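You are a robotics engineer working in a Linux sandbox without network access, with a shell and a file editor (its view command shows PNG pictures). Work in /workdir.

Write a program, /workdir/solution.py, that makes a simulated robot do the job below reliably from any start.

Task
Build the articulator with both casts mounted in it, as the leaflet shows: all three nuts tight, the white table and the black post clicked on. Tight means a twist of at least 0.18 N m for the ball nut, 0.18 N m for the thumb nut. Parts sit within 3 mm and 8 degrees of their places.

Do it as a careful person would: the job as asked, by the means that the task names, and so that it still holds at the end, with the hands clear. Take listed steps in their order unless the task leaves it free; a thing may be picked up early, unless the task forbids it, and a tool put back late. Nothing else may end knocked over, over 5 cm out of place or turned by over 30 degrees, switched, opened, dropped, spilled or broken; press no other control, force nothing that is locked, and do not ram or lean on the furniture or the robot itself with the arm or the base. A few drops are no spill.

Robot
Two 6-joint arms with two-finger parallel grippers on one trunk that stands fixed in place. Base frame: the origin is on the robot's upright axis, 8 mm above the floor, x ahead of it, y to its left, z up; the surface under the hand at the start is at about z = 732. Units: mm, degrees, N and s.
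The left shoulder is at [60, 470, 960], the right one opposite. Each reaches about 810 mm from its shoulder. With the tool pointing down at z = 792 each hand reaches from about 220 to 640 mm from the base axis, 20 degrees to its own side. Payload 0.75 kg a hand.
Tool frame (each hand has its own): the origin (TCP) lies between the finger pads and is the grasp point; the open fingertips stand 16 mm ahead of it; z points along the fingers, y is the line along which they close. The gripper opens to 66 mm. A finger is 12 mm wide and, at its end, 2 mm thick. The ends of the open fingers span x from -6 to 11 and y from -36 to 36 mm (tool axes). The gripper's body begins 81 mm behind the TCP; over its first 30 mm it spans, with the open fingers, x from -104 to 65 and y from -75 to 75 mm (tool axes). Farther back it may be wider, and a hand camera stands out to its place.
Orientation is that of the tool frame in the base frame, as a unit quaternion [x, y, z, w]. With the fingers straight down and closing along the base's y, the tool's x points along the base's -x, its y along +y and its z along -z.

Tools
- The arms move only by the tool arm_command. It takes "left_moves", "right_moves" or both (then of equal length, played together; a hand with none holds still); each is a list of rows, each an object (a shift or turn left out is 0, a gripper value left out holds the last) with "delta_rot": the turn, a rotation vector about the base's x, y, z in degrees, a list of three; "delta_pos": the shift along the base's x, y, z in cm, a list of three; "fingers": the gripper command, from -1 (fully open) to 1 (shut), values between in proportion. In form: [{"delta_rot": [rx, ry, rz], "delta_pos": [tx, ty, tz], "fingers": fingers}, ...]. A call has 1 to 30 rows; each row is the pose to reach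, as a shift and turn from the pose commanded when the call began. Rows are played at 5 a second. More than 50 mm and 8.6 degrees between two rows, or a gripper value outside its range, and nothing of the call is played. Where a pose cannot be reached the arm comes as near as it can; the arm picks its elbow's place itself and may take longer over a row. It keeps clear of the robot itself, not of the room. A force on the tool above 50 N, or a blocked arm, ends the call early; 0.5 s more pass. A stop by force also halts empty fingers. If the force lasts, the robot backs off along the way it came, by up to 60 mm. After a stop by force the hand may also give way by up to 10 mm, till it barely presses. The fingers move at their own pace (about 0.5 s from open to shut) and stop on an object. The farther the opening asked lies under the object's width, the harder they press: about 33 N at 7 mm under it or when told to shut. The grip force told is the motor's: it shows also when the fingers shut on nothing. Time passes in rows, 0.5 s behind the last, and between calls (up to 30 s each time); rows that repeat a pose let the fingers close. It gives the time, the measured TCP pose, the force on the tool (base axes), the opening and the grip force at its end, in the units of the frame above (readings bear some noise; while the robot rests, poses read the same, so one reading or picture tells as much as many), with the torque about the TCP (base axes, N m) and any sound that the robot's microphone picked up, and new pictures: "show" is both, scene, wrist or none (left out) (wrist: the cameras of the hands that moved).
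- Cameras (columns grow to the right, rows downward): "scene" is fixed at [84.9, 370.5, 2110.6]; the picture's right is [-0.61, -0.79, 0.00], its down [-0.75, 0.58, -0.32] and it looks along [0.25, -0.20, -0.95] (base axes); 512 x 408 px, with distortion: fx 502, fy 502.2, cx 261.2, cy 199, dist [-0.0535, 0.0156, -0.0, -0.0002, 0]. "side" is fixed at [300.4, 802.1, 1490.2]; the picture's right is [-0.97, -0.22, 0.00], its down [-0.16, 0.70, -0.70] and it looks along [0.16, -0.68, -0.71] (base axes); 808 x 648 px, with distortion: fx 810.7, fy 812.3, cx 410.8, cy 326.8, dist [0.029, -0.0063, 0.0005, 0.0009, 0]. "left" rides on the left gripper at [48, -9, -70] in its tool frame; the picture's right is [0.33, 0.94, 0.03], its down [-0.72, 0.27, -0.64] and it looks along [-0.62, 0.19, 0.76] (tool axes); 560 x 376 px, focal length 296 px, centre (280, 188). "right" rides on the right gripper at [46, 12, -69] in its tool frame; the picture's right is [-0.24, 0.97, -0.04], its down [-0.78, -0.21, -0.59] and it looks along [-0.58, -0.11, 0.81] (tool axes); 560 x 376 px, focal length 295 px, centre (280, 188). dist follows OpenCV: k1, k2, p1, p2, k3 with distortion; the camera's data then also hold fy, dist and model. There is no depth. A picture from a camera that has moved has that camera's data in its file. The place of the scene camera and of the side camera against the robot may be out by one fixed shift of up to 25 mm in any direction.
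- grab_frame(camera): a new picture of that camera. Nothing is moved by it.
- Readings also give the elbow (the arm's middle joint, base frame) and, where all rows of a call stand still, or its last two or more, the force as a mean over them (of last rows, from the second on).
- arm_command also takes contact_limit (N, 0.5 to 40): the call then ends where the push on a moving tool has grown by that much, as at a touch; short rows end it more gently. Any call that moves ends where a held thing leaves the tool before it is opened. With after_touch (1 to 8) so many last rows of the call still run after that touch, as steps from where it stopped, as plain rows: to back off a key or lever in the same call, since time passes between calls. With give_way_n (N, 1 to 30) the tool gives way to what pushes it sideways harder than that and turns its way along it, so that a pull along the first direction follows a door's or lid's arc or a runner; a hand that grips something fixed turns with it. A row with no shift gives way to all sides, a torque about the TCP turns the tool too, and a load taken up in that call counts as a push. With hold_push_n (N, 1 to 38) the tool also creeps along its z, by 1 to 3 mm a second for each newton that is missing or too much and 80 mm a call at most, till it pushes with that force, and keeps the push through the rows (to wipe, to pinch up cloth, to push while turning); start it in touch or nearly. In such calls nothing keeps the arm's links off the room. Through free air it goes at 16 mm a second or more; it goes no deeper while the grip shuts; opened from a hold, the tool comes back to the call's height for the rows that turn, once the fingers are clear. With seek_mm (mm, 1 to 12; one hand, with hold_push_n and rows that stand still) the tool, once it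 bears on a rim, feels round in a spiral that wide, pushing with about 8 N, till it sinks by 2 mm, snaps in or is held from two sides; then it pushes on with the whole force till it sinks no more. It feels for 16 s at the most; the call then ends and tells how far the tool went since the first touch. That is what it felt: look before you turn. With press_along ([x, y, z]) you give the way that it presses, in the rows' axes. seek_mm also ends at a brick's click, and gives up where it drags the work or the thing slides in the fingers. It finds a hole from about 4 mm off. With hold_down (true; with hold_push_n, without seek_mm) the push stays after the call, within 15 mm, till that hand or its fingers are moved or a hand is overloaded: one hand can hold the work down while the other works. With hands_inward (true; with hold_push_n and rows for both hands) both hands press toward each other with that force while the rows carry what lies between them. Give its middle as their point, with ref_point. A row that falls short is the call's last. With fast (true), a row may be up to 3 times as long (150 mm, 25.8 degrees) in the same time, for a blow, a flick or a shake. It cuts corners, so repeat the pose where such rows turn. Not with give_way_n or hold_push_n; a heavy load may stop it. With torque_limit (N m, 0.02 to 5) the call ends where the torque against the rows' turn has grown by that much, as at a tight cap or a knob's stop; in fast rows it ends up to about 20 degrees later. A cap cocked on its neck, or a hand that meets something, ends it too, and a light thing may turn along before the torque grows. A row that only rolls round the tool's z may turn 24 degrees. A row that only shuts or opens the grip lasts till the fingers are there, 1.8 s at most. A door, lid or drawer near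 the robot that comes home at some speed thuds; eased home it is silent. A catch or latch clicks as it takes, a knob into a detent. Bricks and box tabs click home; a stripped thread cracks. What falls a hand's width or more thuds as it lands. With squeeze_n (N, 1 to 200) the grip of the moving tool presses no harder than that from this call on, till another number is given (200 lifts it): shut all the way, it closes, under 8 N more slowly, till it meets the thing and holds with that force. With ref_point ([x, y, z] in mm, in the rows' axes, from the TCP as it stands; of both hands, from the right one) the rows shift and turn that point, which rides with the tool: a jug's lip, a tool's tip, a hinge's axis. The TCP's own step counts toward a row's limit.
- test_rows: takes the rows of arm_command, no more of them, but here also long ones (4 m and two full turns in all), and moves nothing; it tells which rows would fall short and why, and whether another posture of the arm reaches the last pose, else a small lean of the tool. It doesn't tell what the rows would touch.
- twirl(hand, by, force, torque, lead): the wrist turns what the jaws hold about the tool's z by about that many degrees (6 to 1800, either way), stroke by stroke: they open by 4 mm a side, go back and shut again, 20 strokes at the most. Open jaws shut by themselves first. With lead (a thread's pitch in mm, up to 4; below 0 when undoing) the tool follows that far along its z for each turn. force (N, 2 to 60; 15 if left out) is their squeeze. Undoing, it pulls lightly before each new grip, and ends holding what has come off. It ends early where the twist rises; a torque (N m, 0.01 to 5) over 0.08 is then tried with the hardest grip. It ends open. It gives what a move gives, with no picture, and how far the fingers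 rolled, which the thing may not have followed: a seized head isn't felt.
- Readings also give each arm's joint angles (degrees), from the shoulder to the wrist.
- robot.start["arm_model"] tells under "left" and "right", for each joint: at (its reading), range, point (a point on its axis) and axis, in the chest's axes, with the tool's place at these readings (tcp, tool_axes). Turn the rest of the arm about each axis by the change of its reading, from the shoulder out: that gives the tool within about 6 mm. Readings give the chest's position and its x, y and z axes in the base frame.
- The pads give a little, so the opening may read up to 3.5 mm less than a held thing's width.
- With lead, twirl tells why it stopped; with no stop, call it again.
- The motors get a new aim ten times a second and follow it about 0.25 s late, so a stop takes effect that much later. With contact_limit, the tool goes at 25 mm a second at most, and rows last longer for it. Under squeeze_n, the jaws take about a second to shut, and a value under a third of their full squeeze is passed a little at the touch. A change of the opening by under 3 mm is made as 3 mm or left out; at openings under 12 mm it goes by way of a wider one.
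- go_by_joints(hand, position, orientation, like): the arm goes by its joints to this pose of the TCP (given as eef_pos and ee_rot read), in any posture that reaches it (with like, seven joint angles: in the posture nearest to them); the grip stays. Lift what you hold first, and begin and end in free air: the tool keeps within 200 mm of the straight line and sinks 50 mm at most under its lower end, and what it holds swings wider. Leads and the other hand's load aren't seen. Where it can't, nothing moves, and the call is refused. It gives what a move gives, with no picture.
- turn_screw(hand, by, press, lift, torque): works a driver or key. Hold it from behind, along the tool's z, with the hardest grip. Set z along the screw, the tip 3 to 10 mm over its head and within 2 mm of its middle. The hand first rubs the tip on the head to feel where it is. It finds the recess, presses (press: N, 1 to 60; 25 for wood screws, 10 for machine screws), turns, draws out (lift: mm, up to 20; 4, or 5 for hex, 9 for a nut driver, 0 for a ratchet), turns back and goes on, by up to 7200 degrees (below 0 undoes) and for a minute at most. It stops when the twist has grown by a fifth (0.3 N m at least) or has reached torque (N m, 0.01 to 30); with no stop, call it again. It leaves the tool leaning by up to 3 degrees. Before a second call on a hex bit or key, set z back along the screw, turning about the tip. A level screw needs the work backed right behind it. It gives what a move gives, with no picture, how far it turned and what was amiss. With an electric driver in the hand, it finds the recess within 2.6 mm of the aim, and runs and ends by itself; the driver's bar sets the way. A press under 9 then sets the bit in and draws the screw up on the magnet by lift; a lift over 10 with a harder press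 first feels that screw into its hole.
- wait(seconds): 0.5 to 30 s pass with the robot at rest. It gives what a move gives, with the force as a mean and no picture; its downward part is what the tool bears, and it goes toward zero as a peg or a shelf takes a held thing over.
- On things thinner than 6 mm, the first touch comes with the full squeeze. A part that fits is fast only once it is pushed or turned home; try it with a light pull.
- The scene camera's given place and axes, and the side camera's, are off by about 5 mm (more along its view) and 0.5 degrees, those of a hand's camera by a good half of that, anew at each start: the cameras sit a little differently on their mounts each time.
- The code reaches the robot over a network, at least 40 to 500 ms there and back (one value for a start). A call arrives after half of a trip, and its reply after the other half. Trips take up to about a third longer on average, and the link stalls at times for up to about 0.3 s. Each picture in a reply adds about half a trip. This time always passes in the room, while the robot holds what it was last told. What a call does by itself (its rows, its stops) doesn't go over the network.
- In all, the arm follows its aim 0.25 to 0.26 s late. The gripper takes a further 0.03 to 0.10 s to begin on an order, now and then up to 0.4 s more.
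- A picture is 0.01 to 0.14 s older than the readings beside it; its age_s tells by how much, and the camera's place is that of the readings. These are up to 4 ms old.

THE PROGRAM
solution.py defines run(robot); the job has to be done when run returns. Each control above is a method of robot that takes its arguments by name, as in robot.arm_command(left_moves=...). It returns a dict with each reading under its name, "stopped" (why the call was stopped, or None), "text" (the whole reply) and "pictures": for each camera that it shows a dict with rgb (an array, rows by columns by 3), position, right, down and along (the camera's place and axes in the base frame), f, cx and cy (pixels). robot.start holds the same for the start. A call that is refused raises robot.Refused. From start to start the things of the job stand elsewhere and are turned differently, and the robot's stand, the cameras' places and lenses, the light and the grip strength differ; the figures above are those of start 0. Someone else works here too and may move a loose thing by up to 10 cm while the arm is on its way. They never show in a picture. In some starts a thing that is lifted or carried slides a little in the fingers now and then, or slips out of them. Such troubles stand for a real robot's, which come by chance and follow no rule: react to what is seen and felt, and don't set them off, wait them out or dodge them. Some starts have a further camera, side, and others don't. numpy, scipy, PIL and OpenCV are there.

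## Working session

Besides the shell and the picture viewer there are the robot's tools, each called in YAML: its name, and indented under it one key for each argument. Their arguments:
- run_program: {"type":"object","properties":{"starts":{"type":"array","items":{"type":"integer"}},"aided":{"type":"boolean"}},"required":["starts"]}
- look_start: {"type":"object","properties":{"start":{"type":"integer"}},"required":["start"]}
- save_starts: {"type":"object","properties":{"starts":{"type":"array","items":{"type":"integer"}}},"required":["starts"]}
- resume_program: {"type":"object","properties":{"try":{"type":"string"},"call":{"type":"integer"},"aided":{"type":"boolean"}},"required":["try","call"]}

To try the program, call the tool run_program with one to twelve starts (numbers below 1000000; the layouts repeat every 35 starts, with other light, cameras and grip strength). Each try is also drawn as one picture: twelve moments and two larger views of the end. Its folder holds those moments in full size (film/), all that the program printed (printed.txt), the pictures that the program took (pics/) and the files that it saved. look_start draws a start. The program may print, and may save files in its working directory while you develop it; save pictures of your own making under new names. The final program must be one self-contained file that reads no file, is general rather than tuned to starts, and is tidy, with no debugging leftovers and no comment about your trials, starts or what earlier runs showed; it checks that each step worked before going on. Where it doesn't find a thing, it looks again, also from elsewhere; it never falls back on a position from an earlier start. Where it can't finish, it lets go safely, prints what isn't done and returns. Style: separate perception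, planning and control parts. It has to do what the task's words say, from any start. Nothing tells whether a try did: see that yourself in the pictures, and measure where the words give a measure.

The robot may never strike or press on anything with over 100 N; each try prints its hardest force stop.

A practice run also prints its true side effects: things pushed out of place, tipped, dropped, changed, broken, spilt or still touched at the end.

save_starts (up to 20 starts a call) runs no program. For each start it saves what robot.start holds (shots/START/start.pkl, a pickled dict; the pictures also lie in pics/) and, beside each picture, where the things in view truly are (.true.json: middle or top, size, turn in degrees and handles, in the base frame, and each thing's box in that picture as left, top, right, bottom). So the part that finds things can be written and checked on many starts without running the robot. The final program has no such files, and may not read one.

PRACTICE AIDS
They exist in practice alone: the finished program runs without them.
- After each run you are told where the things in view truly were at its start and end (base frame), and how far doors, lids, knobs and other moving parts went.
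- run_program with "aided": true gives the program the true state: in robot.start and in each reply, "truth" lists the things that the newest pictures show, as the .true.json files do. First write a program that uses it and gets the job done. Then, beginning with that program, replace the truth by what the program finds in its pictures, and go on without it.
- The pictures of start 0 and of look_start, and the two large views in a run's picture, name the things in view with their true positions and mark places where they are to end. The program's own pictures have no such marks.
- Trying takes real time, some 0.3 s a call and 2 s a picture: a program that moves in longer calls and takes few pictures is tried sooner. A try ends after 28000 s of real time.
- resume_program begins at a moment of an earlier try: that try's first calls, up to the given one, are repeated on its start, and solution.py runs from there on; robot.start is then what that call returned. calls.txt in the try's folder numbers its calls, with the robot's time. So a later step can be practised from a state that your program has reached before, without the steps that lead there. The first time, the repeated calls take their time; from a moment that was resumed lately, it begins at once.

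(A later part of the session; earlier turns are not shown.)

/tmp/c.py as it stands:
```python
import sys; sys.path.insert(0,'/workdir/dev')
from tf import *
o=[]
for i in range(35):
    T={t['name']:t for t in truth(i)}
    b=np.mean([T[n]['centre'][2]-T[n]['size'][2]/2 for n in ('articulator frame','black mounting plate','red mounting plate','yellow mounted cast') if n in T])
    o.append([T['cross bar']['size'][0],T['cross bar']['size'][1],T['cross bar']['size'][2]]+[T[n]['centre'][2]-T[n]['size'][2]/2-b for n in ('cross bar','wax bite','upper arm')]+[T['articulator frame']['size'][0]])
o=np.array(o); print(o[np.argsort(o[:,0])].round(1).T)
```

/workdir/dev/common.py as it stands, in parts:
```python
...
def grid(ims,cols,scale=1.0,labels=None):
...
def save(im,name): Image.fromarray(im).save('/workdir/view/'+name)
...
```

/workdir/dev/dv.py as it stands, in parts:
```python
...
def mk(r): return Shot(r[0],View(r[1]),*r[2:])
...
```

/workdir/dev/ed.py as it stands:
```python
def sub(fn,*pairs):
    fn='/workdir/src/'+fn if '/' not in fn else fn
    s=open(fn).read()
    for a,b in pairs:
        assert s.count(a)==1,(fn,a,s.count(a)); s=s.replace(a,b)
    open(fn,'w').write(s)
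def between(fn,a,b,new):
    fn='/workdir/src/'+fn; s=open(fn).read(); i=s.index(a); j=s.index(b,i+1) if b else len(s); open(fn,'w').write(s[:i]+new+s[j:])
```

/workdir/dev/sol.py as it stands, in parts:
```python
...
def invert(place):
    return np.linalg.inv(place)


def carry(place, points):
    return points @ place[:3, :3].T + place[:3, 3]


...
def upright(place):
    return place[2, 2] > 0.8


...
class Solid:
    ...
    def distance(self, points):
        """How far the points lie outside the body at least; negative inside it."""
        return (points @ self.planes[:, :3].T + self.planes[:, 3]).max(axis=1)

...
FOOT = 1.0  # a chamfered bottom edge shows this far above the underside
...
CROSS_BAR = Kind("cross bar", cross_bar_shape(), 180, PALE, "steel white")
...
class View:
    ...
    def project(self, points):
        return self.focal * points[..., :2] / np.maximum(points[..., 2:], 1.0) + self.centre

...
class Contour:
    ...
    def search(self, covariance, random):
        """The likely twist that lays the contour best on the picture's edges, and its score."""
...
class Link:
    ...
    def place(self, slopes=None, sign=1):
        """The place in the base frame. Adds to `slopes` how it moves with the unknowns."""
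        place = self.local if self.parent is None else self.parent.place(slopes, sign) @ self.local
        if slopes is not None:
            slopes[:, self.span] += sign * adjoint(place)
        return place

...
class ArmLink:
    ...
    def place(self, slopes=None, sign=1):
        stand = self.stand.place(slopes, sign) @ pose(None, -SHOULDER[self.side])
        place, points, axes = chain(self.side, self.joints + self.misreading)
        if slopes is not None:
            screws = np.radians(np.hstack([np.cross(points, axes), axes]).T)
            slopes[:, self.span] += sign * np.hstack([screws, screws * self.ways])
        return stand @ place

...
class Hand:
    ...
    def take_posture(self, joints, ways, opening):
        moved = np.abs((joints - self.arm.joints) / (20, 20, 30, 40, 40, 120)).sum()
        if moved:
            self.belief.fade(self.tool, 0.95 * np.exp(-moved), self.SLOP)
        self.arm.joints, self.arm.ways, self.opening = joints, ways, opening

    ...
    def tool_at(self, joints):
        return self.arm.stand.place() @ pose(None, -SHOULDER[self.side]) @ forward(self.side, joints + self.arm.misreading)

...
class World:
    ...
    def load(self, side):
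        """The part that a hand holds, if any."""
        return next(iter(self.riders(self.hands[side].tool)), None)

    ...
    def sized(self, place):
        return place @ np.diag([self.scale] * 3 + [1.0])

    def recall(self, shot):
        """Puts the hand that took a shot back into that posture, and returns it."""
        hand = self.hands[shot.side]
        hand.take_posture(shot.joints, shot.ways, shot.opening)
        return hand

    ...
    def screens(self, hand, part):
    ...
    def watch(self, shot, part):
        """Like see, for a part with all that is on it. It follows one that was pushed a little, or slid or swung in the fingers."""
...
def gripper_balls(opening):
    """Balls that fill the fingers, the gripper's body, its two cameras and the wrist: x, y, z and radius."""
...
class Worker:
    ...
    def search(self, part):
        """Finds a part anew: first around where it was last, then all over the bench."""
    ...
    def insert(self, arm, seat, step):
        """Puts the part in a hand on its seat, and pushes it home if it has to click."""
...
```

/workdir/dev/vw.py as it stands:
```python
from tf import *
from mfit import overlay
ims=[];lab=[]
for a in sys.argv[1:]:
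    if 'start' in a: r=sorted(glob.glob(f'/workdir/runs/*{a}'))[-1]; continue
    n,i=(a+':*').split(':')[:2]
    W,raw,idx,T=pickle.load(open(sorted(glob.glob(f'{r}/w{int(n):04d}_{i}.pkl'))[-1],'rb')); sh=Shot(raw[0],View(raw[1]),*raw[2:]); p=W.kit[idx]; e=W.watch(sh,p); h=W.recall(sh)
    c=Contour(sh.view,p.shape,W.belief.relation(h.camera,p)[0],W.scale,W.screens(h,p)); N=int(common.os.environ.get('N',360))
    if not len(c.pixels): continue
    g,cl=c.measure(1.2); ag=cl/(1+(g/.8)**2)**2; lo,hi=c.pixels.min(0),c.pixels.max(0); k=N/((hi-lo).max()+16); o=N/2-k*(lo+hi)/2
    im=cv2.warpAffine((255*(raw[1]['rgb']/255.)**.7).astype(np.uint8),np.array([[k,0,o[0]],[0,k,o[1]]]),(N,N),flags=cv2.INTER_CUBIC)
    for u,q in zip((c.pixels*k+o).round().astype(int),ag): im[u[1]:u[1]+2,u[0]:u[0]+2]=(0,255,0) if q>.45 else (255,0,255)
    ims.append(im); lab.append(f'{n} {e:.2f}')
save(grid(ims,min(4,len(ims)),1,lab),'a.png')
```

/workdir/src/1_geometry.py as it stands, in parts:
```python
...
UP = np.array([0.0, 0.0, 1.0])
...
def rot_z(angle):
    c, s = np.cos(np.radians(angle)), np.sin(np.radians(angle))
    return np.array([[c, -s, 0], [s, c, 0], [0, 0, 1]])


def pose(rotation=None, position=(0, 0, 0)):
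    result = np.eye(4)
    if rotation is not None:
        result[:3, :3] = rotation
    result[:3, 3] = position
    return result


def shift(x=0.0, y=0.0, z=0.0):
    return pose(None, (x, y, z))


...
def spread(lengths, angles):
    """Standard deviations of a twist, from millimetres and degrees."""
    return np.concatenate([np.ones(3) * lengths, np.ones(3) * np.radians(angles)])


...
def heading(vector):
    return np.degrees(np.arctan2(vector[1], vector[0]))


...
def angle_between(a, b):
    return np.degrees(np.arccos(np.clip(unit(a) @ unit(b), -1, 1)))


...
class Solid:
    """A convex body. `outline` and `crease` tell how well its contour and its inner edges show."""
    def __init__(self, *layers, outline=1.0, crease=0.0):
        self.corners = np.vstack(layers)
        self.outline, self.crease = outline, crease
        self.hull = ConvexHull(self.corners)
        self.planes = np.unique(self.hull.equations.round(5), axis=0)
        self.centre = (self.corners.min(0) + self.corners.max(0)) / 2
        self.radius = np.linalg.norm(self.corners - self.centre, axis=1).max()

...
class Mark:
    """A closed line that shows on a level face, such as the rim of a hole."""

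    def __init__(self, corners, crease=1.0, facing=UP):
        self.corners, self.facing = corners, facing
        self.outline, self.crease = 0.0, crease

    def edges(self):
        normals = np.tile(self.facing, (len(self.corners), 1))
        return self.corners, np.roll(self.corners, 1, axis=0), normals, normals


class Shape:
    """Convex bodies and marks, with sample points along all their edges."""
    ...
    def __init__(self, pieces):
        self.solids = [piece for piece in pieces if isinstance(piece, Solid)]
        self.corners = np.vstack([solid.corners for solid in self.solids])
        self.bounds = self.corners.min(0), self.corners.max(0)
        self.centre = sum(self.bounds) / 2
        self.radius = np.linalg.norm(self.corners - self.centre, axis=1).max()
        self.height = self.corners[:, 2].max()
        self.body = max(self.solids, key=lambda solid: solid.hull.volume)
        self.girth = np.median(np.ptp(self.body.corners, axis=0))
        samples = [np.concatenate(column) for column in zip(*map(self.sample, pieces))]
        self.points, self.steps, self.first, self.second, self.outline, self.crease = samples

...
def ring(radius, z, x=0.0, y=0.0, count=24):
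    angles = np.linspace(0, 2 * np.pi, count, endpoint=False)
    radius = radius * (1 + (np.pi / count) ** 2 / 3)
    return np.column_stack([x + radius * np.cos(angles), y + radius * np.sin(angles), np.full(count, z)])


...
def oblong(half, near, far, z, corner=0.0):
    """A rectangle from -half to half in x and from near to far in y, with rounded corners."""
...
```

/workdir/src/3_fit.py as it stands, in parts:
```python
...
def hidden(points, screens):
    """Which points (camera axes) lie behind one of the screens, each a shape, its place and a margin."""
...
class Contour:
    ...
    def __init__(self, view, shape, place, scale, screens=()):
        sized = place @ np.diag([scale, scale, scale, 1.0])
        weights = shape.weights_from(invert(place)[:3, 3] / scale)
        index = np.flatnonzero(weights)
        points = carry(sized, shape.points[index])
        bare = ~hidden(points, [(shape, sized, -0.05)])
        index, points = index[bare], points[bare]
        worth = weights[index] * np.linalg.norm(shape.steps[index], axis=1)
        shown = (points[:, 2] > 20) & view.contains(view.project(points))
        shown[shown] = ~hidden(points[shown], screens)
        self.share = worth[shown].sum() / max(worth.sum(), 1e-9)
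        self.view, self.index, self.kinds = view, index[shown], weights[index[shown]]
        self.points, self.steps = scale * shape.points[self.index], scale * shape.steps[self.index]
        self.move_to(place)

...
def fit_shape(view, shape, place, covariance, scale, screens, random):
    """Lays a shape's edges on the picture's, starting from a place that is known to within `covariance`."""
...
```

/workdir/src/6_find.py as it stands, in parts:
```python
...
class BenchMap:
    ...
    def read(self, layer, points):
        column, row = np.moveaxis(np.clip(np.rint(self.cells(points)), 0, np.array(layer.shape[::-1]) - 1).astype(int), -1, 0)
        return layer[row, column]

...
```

```bash
cd /workdir && export OPENBLAS_NUM_THREADS=1 && sed -i 's/in truth(i)/in common.truth(i)/' /tmp/c.py && python /tmp/c.py; cat > dev/bar.py <<'E'
"""cross bar: sequence of believed-minus-true height and along error, relative to the frame / bench"""
import re,glob,sys,numpy as np
v=lambda s:np.array(s.split(),float)
for d in sorted(sum([glob.glob(f'/workdir/runs/{p}*') for p in sys.argv[1:]],[])):
    L=open(d+'/log.txt').read().split('\n'); on=False; o=[]
    for l in L:
        if 'DUMP' in l:
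            if on: break
            on='cross bar' in l
        m=re.search(r'(\d+) +look (cross bar|frame) (\S+) bel.*true-bel \((.*?)\)',l)
        if on and m: o.append(f"{m[2][0]}{m[1]}({m[4]})".replace('0.','.'))
        if on and ('settle' in l and len(o)>4): break
    print(d.split('start')[1],*o)
E
python dev/bar.py 037 040
```

```text
[[124.  124.  124.  125.  125.  125.  125.  125.  125.  126.  127.  128.  128.  128.  128.  128.  129.  129.  130.  130.  130.  130.  131.  131.  131.  131.  132.  132.  132.  133.  133.  133.  133.  133.  134. ]
 [ 20.   20.   20.   21.   21.   20.   20.   20.   21.   21.   21.   21.   21.   21.   21.   21.   21.   21.   21.   21.   21.   21.   21.   21.   22.   21.   22.   22.   22.   22.   22.   22.   22.   22.   22. ]
 [  9.    9.    9.    9.    9.    9.    9.    9.    9.    9.    9.   10.   10.   10.   10.   10.   10.   10.   10.   10.   10.   10.   10.   10.   10.   10.   10.   10.   10.   10.   10.   10.   10.   10.   10. ]
 [ 16.   17.6  15.8  17.2  17.   16.6  16.1  16.1  16.4  17.1  16.1  15.9  17.4  16.1  16.   16.5  15.8  14.6  15.6  15.8  14.8  17.1  16.1  17.1  17.2  15.1  15.8  16.5  15.5  15.2  15.1  15.4  15.2  16.1  16.2]
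 [ 15.5  16.1  16.2  15.8  15.5  16.1  14.6  15.6  14.9  15.6  15.1  14.4  16.9  14.6  15.5  16.   17.2  15.1  15.1  16.2  16.2  16.6  14.6  16.6  16.8  16.6  15.2  15.   15.   16.8  16.6  15.9  15.8  15.6  16.8]
 [ 16.   17.6  15.8  16.8  17.5  16.1  15.6  15.6  15.9  16.6  15.6  15.9  17.4  16.1  16.   17.5  16.8  15.6  15.6  15.8  14.8  17.1  17.1  18.1  18.8  15.1  16.2  17.   16.   15.8  15.6  15.9  22.8  15.6  16.8]
 [130.  130.  130.  131.  131.  130.  130.  130.  131.  132.  132.  133.  134.  134.  134.  134.  134.  135.  136.  136.  135.  136.  137.  136.  137.  136.  137.  138.  138.  139.  139.  139.  139.  139.  140. ]]
111 c81(-3.5 1.0 .3) c82(-3.5 1.1 .3) c85(-3.7 -.6 2.1) c86(-3.6 -.1 1.7) f86(-3.4 .2 .8) c87(-2.4 -.5 2.6) f87(-3.4 .2 .8)
128 c124(1.6 .2 .5) c125(1.5 .3 .6) c131(1.0 .0 .9)
129 c85(-.5 1.2 1.3) c86(-.4 1.3 1.2) c92(-.5 1.8 1.3)
130 c174(1.0 7.4 .1) c175(1.2 7.3 -.1) c181(.8 7.3 .3) c182(2.9 6.4 -.5) f182(2.1 5.4 .1) c183(2.8 5.6 -.4) f183(2.1 5.3 .2)
131 c145(-5.9 3.0 -.5) c146(-5.9 3.2 -.6) c151(-6.6 3.4 -.7)
132 c85(-6.2 3.9 -.5) c86(-6.1 3.7 -.7) c92(-6.3 6.4 .1) c94(-6.2 4.2 .5) f94(-3.4 4.0 .2) c95(-4.8 2.9 .6) f95(-3.5 4.0 .2)
133 c187(2.2 -.3 -.5) c188(2.1 -.2 -.5) c191(2.6 -1.3 .1) c192(3.6 -.1 -1.4) f192(2.6 -.6 .2) c193(3.1 -.3 .4) f193(2.6 -.6 .2)
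134 c171(-.5 -8.0 -.6) c172(-.5 -7.9 -.8) c175(-1.8 -8.8 .4) c176(-2.5 -4.2 .5) f176(-2.6 -4.2 .1) c177(-3.4 -4.1 -.6) f177(-2.7 -4.2 .1)
126 c96(1.0 -2.2 -.8) c97(1.0 -2.1 -.7)
131 c82(-5.4 3.7 .4) c83(-5.6 3.9 .3) c89(-6.0 3.5 .3) c92(-3.9 3.0 2.3) f92(-5.1 2.8 .7) c93(-5.4 3.1 1.1) f93(-5.1 2.7 .6)
132 c90(-6.0 2.7 -.7) c91(-6.1 2.7 -.6) c95(-6.5 4.0 -1.6) c97(-5.8 3.0 -.8) f97(-4.9 2.3 .2) c98(-5.3 2.7 -.3) f98(-4.9 2.3 .2)
135 c87(-7.6 6.8 -1.6) c88(-7.7 7.1 -1.8) c91(-7.5 7.7 -.9) c92(-4.5 4.7 -1.5) f92(-6.3 4.1 .6) c93(-4.1 4.8 -1.3) f93(-6.4 4.1 .6)
136 c78(-6.5 1.3 -2.1) c79(-6.3 .3 -1.7) c84(-5.9 -.6 -.4) c85(-5.0 -.3 -.7) f85(-5.4 -.3 -.4) c86(-5.4 -.1 -.8) f86(-5.5 -.2 -.3)
137 c96(3.7 -1.7 -2.4) c97(4.0 -1.8 -2.7) c100(5.2 -2.2 -2.6) c102(4.4 1.4 -2.8) f102(.7 1.4 -1.5) c103(4.2 2.3 -2.5) f103(.8 1.3 -1.5)
138 c88(-1.4 -2.0 -1.0) c89(-1.4 -2.0 -1.1) c92(-.7 -2.1 -1.0) c93(-4.1 1.3 2.2) f93(-3.7 .2 -.1) c94(-4.0 1.5 2.3) f94(-3.6 .2 -.0)
139 c85(-3.4 1.1 -.3) c86(-3.4 1.1 -.6) c89(-2.9 1.5 -.3) c90(-2.7 1.0 .0) f90(-1.9 1.7 -.5) c91(-2.5 .6 -.3) f91(-1.9 1.7 -.5)
```

```bash
cd /workdir && export OPENBLAS_NUM_THREADS=1 && rm -f view/a.png && N=400 python dev/vw.py 040_start135 93:9 040_start137 103:9 037_start111 87:9 040_start138 94:9
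```

```text
(no output)
```

View /workdir/view/a.png

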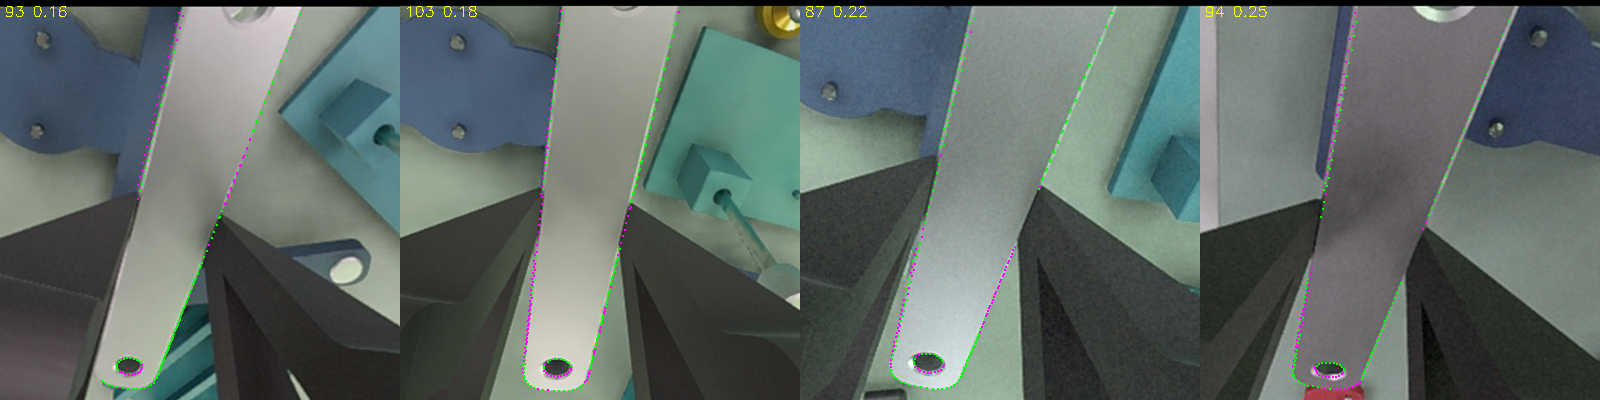

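```bash
cd /workdir && export OPENBLAS_NUM_THREADS=1 && cat > /tmp/c.py <<'E'
import sys; sys.path.insert(0,'/workdir/dev')
from dv import *
ims=[];lab=[]
for fn in sorted(glob.glob('/workdir/runs/0[34][70]_*/w*_9.pkl')):
    W,raw,idx,T=pickle.load(open(fn,'rb')); p=W.kit[idx]; 
    if not upright(p.place()) or p.parent is W.kit[0]: continue
    tag=fn.split('start')[1][:3]
    if tag in lab: continue
    h=W.hands[raw[0]]; h.take_posture(*raw[2:])
    for sx in (-1,1):
        c=carry(invert(h.camera.place())@W.sized(p.place()),np.array([53.*sx,0,9.4])); u=296*c[:2]/c[2]+(280,188)
        if c[2]<135 and u[1]>18:
            sh=mk(raw); W.watch(sh,p); M=invert(h.camera.place())@W.sized(p.place())
            g=np.stack(np.meshgrid(np.linspace(-13,13,260)+53*sx,np.linspace(-13,13,260),[9.4]),-1)[:,:,0]
            im=cv2.remap((255*(raw[1]['rgb']/255.)**.8).astype(np.uint8),np.float32(sh.view.project(carry(M,g))),None,cv2.INTER_CUBIC)
            for r in (40,50,107):
                for a in range(0,360,30): im[int(130+r*np.sin(np.radians(a)))-1:,int(130+r*np.cos(np.radians(a)))-1:][:2,:2]=(255,0,255)
            ims.append(im); lab.append(tag); break
    if len(ims)==10: break
save(grid(ims,5,1,lab),'a.png')
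E
rm -f view/a.png; python /tmp/c.py
```

```text
(no output)
```

View /workdir/view/a.png

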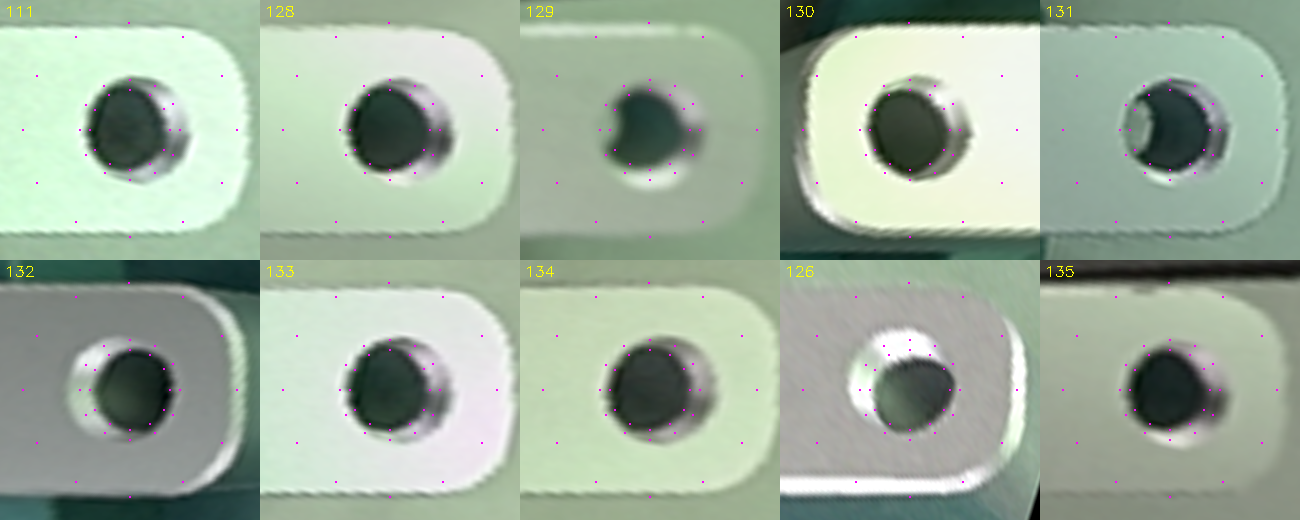

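```bash
cd /workdir && sed -n 205,254p src/1_geometry.py; cat src/4_belief.py | sed -n 1,127p | grep -n "def \|class " ; grep -n "def restart" -A12 src/4_belief.py; grep -n "def loosen" -A8 src/4_belief.py
```

```text
    def sample(self, piece):
        starts, ends, first, second = piece.edges()
        counts = np.ceil(np.linalg.norm(ends - starts, axis=1) / self.STEP).astype(int)
        edge = np.repeat(np.arange(len(counts)), counts)
        steps = ((ends - starts) / counts[:, None])[edge]
        points = starts[edge] + steps * (np.arange(len(edge)) - (np.cumsum(counts) - counts)[edge] + 0.5)[:, None]
        sharp = (np.sum(first * second, axis=1) < 0.75) | isinstance(piece, Mark)
        bare = np.ones(len(points), bool)
        for other in self.solids:
            if other is not piece and isinstance(piece, Solid):
                bare &= other.distance(points) > 0.02
        columns = points, steps, first[edge], second[edge], np.full(len(edge), piece.outline), piece.crease * sharp[edge]
        return [column[bare] for column in columns]

    def weights_from(self, eye):
        """How well each edge sample shows from a point, but for what stands before it."""
        rays = eye - self.points
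        first, second = np.sum(rays * self.first, axis=1) > 0, np.sum(rays * self.second, axis=1) > 0
        return np.where(first != second, self.outline, self.crease * first)


def ring(radius, z, x=0.0, y=0.0, count=24):
    angles = np.linspace(0, 2 * np.pi, count, endpoint=False)
    radius = radius * (1 + (np.pi / count) ** 2 / 3)
    return np.column_stack([x + radius * np.cos(angles), y + radius * np.sin(angles), np.full(count, z)])


def drum(radius, bottom, top, x=0.0, y=0.0, count=24, **looks):
    return Solid(ring(radius, bottom, x, y, count), ring(radius, top, x, y, count), **looks)


def oblong(half, near, far, z, corner=0.0):
    """A rectangle from -half to half in x and from near to far in y, with rounded corners."""
    points = []
    for k, (x, y) in enumerate([(half - corner, far - corner), (corner - half, far - corner),
                                (corner - half, near + corner), (half - corner, near + corner)]):
        angles = np.radians(90 * k + np.linspace(0, 90, 5 if corner else 1))
        points += [(x + corner * np.cos(a), y + corner * np.sin(a), z) for a in angles]
    return np.array(points)


def slab(half, near, far, bottom, top, corner=0.0, **looks):
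    return Solid(oblong(half, near, far, bottom, corner), oblong(half, near, far, top, corner), **looks)


def mirrored(half_outline, z, size=1.0):
    """A level outline from its half at positive x."""
    half = size * np.array(half_outline, float)
    return np.column_stack([np.vstack([half, half[::-1] * (-1, 1)]), np.full(2 * len(half), z)])

2:class Belief:
5:    def __init__(self):
10:    def enrol(self, link, deviations):
16:    def snapshot(self):
19:    def restore(self, snapshot):
24:    def loosen(self, link, deviations, about=np.eye(4)):
29:    def restart(self, link, parent, local, deviations, about=np.eye(4)):
35:    def fade(self, link, memory, deviations):
42:    def relation(self, base, link):
48:    def appearance(self, camera, link):
54:    def doubt(self, slopes):
57:    def hand_over(self, link, parent):
65:    def correct(self, slopes, information, pull):
76:    def assume(self, base, link, place, deviations, about=np.eye(4)):
83:class Link:
86:    def __init__(self, belief, parent, local, deviations):
90:    def place(self, slopes=None, sign=1):
97:    def nudge(self, change):
101:class ArmLink:
107:    def __init__(self, belief, side):
114:    def misreading(self):
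117:    def place(self, slopes=None, sign=1):
125:    def nudge(self, change):
29:    def restart(self, link, parent, local, deviations, about=np.eye(4)):
30-        link.parent, link.local = parent, local
31-        self.covariance[link.span] = 0
32-        self.covariance[:, link.span] = 0
33-        self.loosen(link, deviations, about)
34-
35-    def fade(self, link, memory, deviations):
36-        """Lets a small error that changes with the posture keep only a share of its value."""
37-        link.local = from_twist(memory * to_twist(link.local))
38-        self.covariance[link.span] *= memory
39-        self.covariance[:, link.span] *= memory
40-        self.loosen(link, deviations * np.sqrt(1 - memory ** 2))
41-
24:    def loosen(self, link, deviations, about=np.eye(4)):
25-        """Allows for a frame having moved, along and about the axes of a place in it."""
26-        ways = adjoint(about) * deviations
27-        self.covariance[link.span, link.span] += ways @ ways.T
28-
29-    def restart(self, link, parent, local, deviations, about=np.eye(4)):
30-        link.parent, link.local = parent, local
31-        self.covariance[link.span] = 0
32-        self.covariance[:, link.span] = 0
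```

```bash
cd /workdir && export OPENBLAS_NUM_THREADS=1 && cat > /tmp/e.py <<'E'
import sys; sys.path.insert(0,'/workdir/dev')
from ed import *
sub('1_geometry.py',('''    """A closed line that shows on a level face, such as the rim of a hole."""

    def __init__(self, corners, crease=1.0, facing=UP):
        self.corners, self.facing = corners, facing
''','''    """A closed line that shows on a level face, such as the rim of a hole, or at a small depth under it."""

    def __init__(self, corners, crease=1.0, facing=UP, depth=0.0):
        self.corners, self.facing, self.sunk = corners - depth * facing, facing, depth * facing
'''),('''        self.outline, self.crease = outline, crease
        self.hull''','''        self.outline, self.crease, self.sunk = outline, crease, np.zeros(3)
        self.hull'''),
('self.points, self.steps, self.first, self.second, self.outline, self.crease = samples','self.points, self.surface, self.steps, self.first, self.second, self.outline, self.crease = samples'),
('''        columns = points, steps, first[edge], second[edge], np.full(len(edge), piece.outline), piece.crease * sharp[edge]
''','''        columns = (points, points + piece.sunk, steps, first[edge], second[edge],
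                   np.full(len(edge), piece.outline), piece.crease * sharp[edge])
'''))
sub('3_fit.py',('''        points = carry(sized, shape.points[index])
        bare = ~hidden(points, [(shape, sized, -0.05)])
        index, points = index[bare], points[bare]
''','''        index = index[~hidden(carry(sized, shape.surface[index]), [(shape, sized, -0.05)])]
        points = carry(sized, shape.points[index])
'''))
E
python /tmp/e.py && ./build.sh && cat > dev/bar2.py <<'E'
import sys; sys.path.insert(0,'/workdir/dev')
from dv import *
np.set_printoptions(precision=2)
D=[]
for fn in sorted(glob.glob('/workdir/runs/0[34][70]_*/w*_9.pkl')+glob.glob('/workdir/runs/03[45]_*/w*_9.pkl')):
    try: W,raw,idx,T=pickle.load(open(fn,'rb'))
    except Exception: continue
    p=W.kit[idx]; t=[t for t in T if t['name']=='cross bar']; F=W.kit[0]
    if p.kind is not CROSS_BAR or not t or t[0].get('tilt',0)>0: continue
    tag=fn.split('runs/')[1].split('/')[0]
    if p.parent is F: P=F.place()@shift(*W.scale*np.array([0,54.4,80.3])); k='F'
    elif p.parent is W.bench and 12<p.local[2,3]<20: P=pose(rot_z(heading(p.local[:3,0])),(*p.local[:2,3],W.bench_height+15.5)); k='R'
    else: continue
    if sum(d[0]==tag and d[1]==k for d in D)>=2 or np.linalg.norm(P[:3,3]-p.place()[:3,3])>6: continue
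    sh=mk(raw); h=W.recall(sh); D.append((tag,k,sh.view,invert(h.camera.place())@P,W.scale,W.screens(h,p)))
def shape(half=64.8,width=10.65,rim=8.7,bevel=0.75,height=9.5,corner=7.9,hole_x=53.4,sink=5.2,bore=4.15,depth=1.2,wo=0.5,wf=0.7,ws=1.0,wb=1.5):
    face=oblong(half-bevel,bevel-width,width-bevel,height,corner-bevel)
    return Shape([Solid(oblong(half,-width,width,FOOT,corner),oblong(half,-width,width,rim,corner),face,outline=wo),Mark(face,wf)]+[m for x in(-hole_x,hole_x) for m in (Mark(ring(sink,height,x),ws),Mark(ring(bore,height,x),wb,depth=depth))])
def ev(S,v=False):
    R=[]
    for tag,k,view,P,sc,scr in D:
        f=fit_shape(view,S,P,np.diag(spread(1.5,1.5)**2),sc,scr,np.random.default_rng(0)); e=invert(P)@f.place
        R.append((k=='F',e[2,3],angle_between(e[:3,2],UP),f.quality))
    R=np.array(R); return ' '.join(f'{n} z {r[:,1].mean():.2f}±{r[:,1].std():.2f} tilt {r[:,2].mean():.1f} q {r[:,3].mean():.3f} min {r[:,3].min():.2f}' for n,r in (('R',R[R[:,0]==0]),('F',R[R[:,0]==1])))
print(len(D),ev(CROSS_BAR.shape))
for kw in eval(sys.argv[1]): print(kw,ev(shape(**kw)))
E
python dev/bar2.py "[{},dict(bevel=.5),dict(bevel=.35),dict(bevel=1.0),dict(wo=1,wf=.3),dict(wo=.2,wf=1),dict(wo=.3,wf=.3,ws=2,wb=3),dict(width=10.85),dict(width=10.85,wo=.2,wf=1),dict(depth=.8),dict(depth=1.6),dict(sink=5.0),dict(sink=5.4),dict(bore=4.0),dict(bore=4.3),dict(half=65.2),dict(half=64.5)]"
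```

```text
93 R z 1.07±1.29 tilt 1.6 q 0.720 min 0.39 F z 0.81±1.59 tilt 2.1 q 0.687 min 0.46
{} R z 1.97±1.21 tilt 1.7 q 0.510 min 0.35 F z 1.78±1.24 tilt 2.5 q 0.516 min 0.37
{'bevel': 0.5} R z 1.69±1.19 tilt 1.8 q 0.579 min 0.38 F z 1.04±1.51 tilt 1.9 q 0.589 min 0.49
{'bevel': 0.35} R z 1.08±1.14 tilt 1.7 q 0.661 min 0.37 F z 0.74±1.45 tilt 1.9 q 0.639 min 0.50
{'bevel': 1.0} R z 1.59±1.07 tilt 1.4 q 0.483 min 0.28 F z 1.42±1.16 tilt 1.9 q 0.485 min 0.33
{'wo': 1, 'wf': 0.3} R z -0.02±1.23 tilt 1.0 q 0.668 min 0.45 F z -0.18±1.12 tilt 1.8 q 0.605 min 0.46
{'wo': 0.2, 'wf': 1} R z 3.41±2.14 tilt 2.0 q 0.617 min 0.37 F z 2.92±1.66 tilt 2.5 q 0.595 min 0.47
{'wo': 0.3, 'wf': 0.3, 'ws': 2, 'wb': 3} R z 0.67±0.90 tilt 1.0 q 0.575 min 0.34 F z 0.21±0.87 tilt 1.4 q 0.506 min 0.38
{'width': 10.85} R z 1.30±1.15 tilt 1.7 q 0.505 min 0.34 F z 0.84±1.25 tilt 2.3 q 0.526 min 0.39
{'width': 10.85, 'wo': 0.2, 'wf': 1} R z 2.75±1.90 tilt 1.8 q 0.644 min 0.42 F z 1.91±1.77 tilt 1.9 q 0.612 min 0.46
{'depth': 0.8} R z 1.79±1.10 tilt 1.7 q 0.503 min 0.35 F z 1.68±1.24 tilt 2.3 q 0.522 min 0.39
{'depth': 1.6} R z 2.04±1.10 tilt 1.8 q 0.493 min 0.31 F z 1.66±1.33 tilt 2.3 q 0.511 min 0.37
{'sink': 5.0} R z 2.06±1.16 tilt 1.8 q 0.501 min 0.36 F z 1.71±1.28 tilt 2.5 q 0.509 min 0.37
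{'sink': 5.4} R z 1.79±1.12 tilt 1.6 q 0.497 min 0.37 F z 1.74±1.30 tilt 2.3 q 0.510 min 0.39
{'bore': 4.0} R z 1.99±1.13 tilt 1.8 q 0.502 min 0.37 F z 1.74±1.30 tilt 2.6 q 0.518 min 0.37
{'bore': 4.3} R z 1.77±1.05 tilt 1.6 q 0.508 min 0.39 F z 1.65±1.35 tilt 2.4 q 0.504 min 0.38
{'half': 65.2} R z 1.72±1.06 tilt 1.8 q 0.520 min 0.39 F z 1.49±1.35 tilt 2.1 q 0.510 min 0.38
{'half': 64.5} R z 1.97±1.18 tilt 1.7 q 0.493 min 0.34 F z 1.78±1.21 tilt 2.5 q 0.512 min 0.37
```

```bash
cd /workdir && export OPENBLAS_NUM_THREADS=1 && sed -i 's/wo=0.5,wf=0.7,ws=1.0,wb=1.5/wo=0.6,wf=0.15,ws=2.0,wb=3.0/' dev/bar2.py && python dev/bar2.py "[{},dict(bevel=.5),dict(bevel=1.0),dict(wf=0),dict(wo=.4,wf=.1),dict(wo=.25,wf=.08),dict(ws=3,wb=2),dict(ws=1,wb=4),dict(width=10.55),dict(width=10.8),dict(depth=.8),dict(depth=1.6),dict(sink=5.0),dict(sink=5.4),dict(bore=4.0),dict(bore=4.3),dict(half=65.2),dict(half=64.5),dict(hole_x=53.1),dict(hole_x=53.7),dict(rim=8.2)]"
```

```text
93 R z 1.07±1.29 tilt 1.6 q 0.720 min 0.39 F z 0.81±1.59 tilt 2.1 q 0.687 min 0.46
{} R z -0.04±1.15 tilt 0.8 q 0.665 min 0.41 F z -0.31±1.01 tilt 1.3 q 0.595 min 0.46
{'bevel': 0.5} R z 0.08±1.15 tilt 0.8 q 0.671 min 0.38 F z -0.26±1.13 tilt 1.2 q 0.601 min 0.46
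{'bevel': 1.0} R z -0.00±1.13 tilt 0.8 q 0.663 min 0.46 F z -0.17±0.96 tilt 1.3 q 0.597 min 0.43
{'wf': 0} R z -0.14±1.19 tilt 0.8 q 0.711 min 0.44 F z -0.47±1.07 tilt 1.2 q 0.628 min 0.48
{'wo': 0.4, 'wf': 0.1} R z -0.01±1.11 tilt 0.8 q 0.665 min 0.44 F z -0.20±0.83 tilt 1.1 q 0.581 min 0.42
{'wo': 0.25, 'wf': 0.08} R z 0.01±1.01 tilt 0.8 q 0.653 min 0.34 F z -0.23±0.84 tilt 1.0 q 0.557 min 0.40
{'ws': 3, 'wb': 2} R z -0.06±1.14 tilt 0.8 q 0.664 min 0.39 F z -0.24±0.93 tilt 1.4 q 0.624 min 0.46
{'ws': 1, 'wb': 4} R z -0.01±1.17 tilt 1.0 q 0.673 min 0.40 F z -0.30±0.87 tilt 1.5 q 0.578 min 0.45
{'width': 10.55} R z 0.61±1.12 tilt 0.8 q 0.672 min 0.45 F z 0.29±1.06 tilt 1.3 q 0.594 min 0.48
{'width': 10.8} R z -0.92±1.35 tilt 1.1 q 0.651 min 0.41 F z -1.09±0.89 tilt 1.5 q 0.584 min 0.43
{'depth': 0.8} R z -0.05±1.15 tilt 0.8 q 0.651 min 0.41 F z -0.23±0.92 tilt 1.3 q 0.593 min 0.46
{'depth': 1.6} R z 0.00±1.16 tilt 0.8 q 0.632 min 0.29 F z -0.18±0.95 tilt 1.4 q 0.595 min 0.46
{'sink': 5.0} R z -0.05±1.24 tilt 1.0 q 0.647 min 0.37 F z -0.46±1.10 tilt 1.5 q 0.569 min 0.45
{'sink': 5.4} R z -0.16±1.17 tilt 0.7 q 0.649 min 0.43 F z -0.26±0.89 tilt 1.3 q 0.591 min 0.46
{'bore': 4.0} R z 0.04±1.18 tilt 0.9 q 0.640 min 0.39 F z -0.18±0.87 tilt 1.3 q 0.593 min 0.49
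{'bore': 4.3} R z -0.09±1.12 tilt 0.7 q 0.667 min 0.41 F z -0.29±1.05 tilt 1.5 q 0.595 min 0.47
{'half': 65.2} R z -0.07±1.15 tilt 0.7 q 0.673 min 0.44 F z -0.31±0.91 tilt 1.2 q 0.592 min 0.46
{'half': 64.5} R z 0.01±1.15 tilt 0.9 q 0.656 min 0.40 F z -0.17±0.88 tilt 1.4 q 0.591 min 0.44
{'hole_x': 53.1} R z 0.01±1.14 tilt 0.8 q 0.671 min 0.43 F z -0.13±0.86 tilt 1.2 q 0.598 min 0.46
{'hole_x': 53.7} R z -0.08±1.17 tilt 0.9 q 0.657 min 0.41 F z -0.24±0.95 tilt 1.3 q 0.590 min 0.46
{'rim': 8.2} R z 0.31±1.10 tilt 0.8 q 0.671 min 0.45 F z 0.12±0.95 tilt 1.3 q 0.600 min 0.48
```

```bash
cd /workdir && export OPENBLAS_NUM_THREADS=1 && cat > /tmp/c.py <<'E'
import sys; sys.path.insert(0,'/workdir/dev')
from dv import *
j=pickle.load(open('/workdir/runs/040_start137/s118.pkl','rb')); W=j.world; P=j.worker.planner
A={int(r[0]):r for r in np.loadtxt('/workdir/runs/040_start137/aims.txt')}
for n in range(120,131):
    q=A[n][9:15]; T=W.hands['left'].tool_at(q); b=gripper_balls(40); pts=carry(T,b[:,:3]); o=[]
    for p in W.parts:
        l=carry(invert(W.sized(p.place())),pts); d=np.min([s.distance(l)-b[:,3] for s in p.shape.solids],0)
        if d.min()<15: o.append((p.kind.name,round(d.min(),1),b[d.argmin()]))
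    for k,s in enumerate(P.bench.solids):
        d=s.distance(pts)-b[:,3]
        if d.min()<15: o.append((k,round(d.min(),1),b[d.argmin()]))
    print(n,T[:3,3],T[:3,2].round(2),A[n][3:9]-q,A[n][15:18],o)
E
python /tmp/c.py; rm -f view/a.png; python - <<'E'
import sys; sys.path.insert(0,'/workdir/dev')
from common import *
d='/workdir/runs/040_start137'
fs=sorted(glob.glob(d+'/film/*')); print([os.path.basename(f) for f in fs])
save(grid([np.array(Image.open(f).convert('RGB').resize((560,376))) for f in [glob.glob(d+'/o0120*')[0],glob.glob(d+'/o0121*')[0],fs[6]]],3),'a.png')
E
```

```text
120 [278.5 182.1 792.7] [-0.5 -0.5 -0.7] [ 0.2 -0.2 -0.9 -0.1  0.6 -0.1] [-6.1  3.7  5.1] [('pin stand', np.float64(14.1), array([-3.1, 24.9,  2. ,  3.3]))]
121 [259.5 160.6 768.7] [-0.5 -0.6 -0.7] [-0.1 -0.2  0.   0.   0.4 -0.2] [3.5 0.1 3.6] [('pin stand', np.float64(2.9), array([ 47., -10., -78.,  20.])), ('incisal pin', np.float64(9.7), array([-15.1,  44.8, -46. ,   6. ])), ('ball nut', np.float64(11.7), array([  7.4, -21.2,  16. ,   1. ]))]
122 [252.4 147.2 763. ] [-0.5 -0.6 -0.7] [ 0.   0.5  0.5  0.3 -0.2 -0.8] [ 2.8 -2.1 14.9] [('pin stand', np.float64(-2.6), array([ 16. ,  40.9, -37. ,   6. ])), ('incisal pin', np.float64(5.7), array([ -3.9,  44.8, -46. ,   6. ])), ('ball nut', np.float64(1.0), array([  7.4, -21.2,  16. ,   1. ]))]
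123 [252.9 147.3 763. ] [-0.5 -0.6 -0.7] [ 0.3  0.6  0.5  1.  -0.2 -1.3] [-1.1 -1.  16.8] [('pin stand', np.float64(-2.2), array([ 16. ,  40.9, -37. ,   6. ])), ('incisal pin', np.float64(5.3), array([ -3.9,  44.8, -46. ,   6. ])), ('ball nut', np.float64(0.7), array([  7.4, -21.2,  16. ,   1. ]))]
124 [253.1 147.2 763.3] [-0.5 -0.6 -0.7] [ 0.  -0.9 -0.1 -0.2  0.2  0. ] [-0.2 -0.2  1.1] [('pin stand', np.float64(-2.4), array([ 16. ,  40.9, -37. ,   6. ])), ('incisal pin', np.float64(5.2), array([ -3.9,  44.8, -46. ,   6. ])), ('ball nut', np.float64(0.4), array([  7.4, -21.2,  16. ,   1. ]))]
125 [252.7 147.6 763.2] [-0.5 -0.6 -0.7] [ 0.2  0.7  0.3  0.8 -0.4 -0.9] [-0.1 -2.7 13.6] [('pin stand', np.float64(-1.9), array([ 16. ,  40.9, -37. ,   6. ])), ('incisal pin', np.float64(5.6), array([ -3.9,  44.8, -46. ,   6. ])), ('ball nut', np.float64(1.1), array([  7.4, -21.2,  16. ,   1. ]))]
126 [252.7 147.6 763.2] [-0.5 -0.6 -0.7] [ 0.2  0.7  0.3  0.8 -0.4 -0.9] [ 0.3 -1.5 13.3] [('pin stand', np.float64(-1.9), array([ 16. ,  40.9, -37. ,   6. ])), ('incisal pin', np.float64(5.6), array([ -3.9,  44.8, -46. ,   6. ])), ('ball nut', np.float64(1.1), array([  7.4, -21.2,  16. ,   1. ]))]
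127 [252.5 147.9 763. ] [-0.5 -0.6 -0.7] [ 0.1  0.8  0.3  1.1 -0.5 -1.3] [ 3.7 -3.7 16.4] [('pin stand', np.float64(-1.6), array([ 16. ,  40.9, -37. ,   6. ])), ('incisal pin', np.float64(6.0), array([ -3.9,  44.8, -46. ,   6. ])), ('ball nut', np.float64(1.5), array([  7.4, -21.2,  16. ,   1. ]))]
128 [252.3 148.2 763.4] [-0.5 -0.6 -0.7] [ 0.  -0.9 -0.1 -0.2  0.2  0. ] [0.9 0.1 0.3] [('pin stand', np.float64(-1.3), array([ 16. ,  40.9, -37. ,   6. ])), ('incisal pin', np.float64(6.3), array([ -3.9,  44.8, -46. ,   6. ])), ('ball nut', np.float64(1.8), array([  7.4, -21.2,  16. ,   1. ]))]
129 [252.1 148.3 763.1] [-0.5 -0.6 -0.7] [-0.2  0.6  0.2  0.8 -0.5 -1. ] [ 0.4  0.1 14.7] [('pin stand', np.float64(-1.2), array([ 16. ,  40.9, -37. ,   6. ])), ('incisal pin', np.float64(6.4), array([ -3.9,  44.8, -46. ,   6. ])), ('ball nut', np.float64(2.1), array([  7.4, -21.2,  16. ,   1. ]))]
130 [250.2 151.9 755.9] [-0.5 -0.6 -0.7] [-0.2 -0.2  0.2  0.1  0.1 -0.4] [0.8 0.1 2.6] [('pin stand', np.float64(-4.7), array([ 7.4, 22.5, 11. ,  1.8])), ('incisal pin', np.float64(9.7), array([ -3.9,  44.8, -46. ,   6. ])), ('ball nut', np.float64(6.1), array([  4.6, -21.2,  16. ,   1. ]))]
['00_0s.png', '01_25s.png', '02_48s.png', '03_102s.png', '04_170s.png', '05_216s.png', '06_267s.png', '07_340s.png', '08_421s.png', '09_539s.png', '10_668s.png', '11_792s.png']
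```

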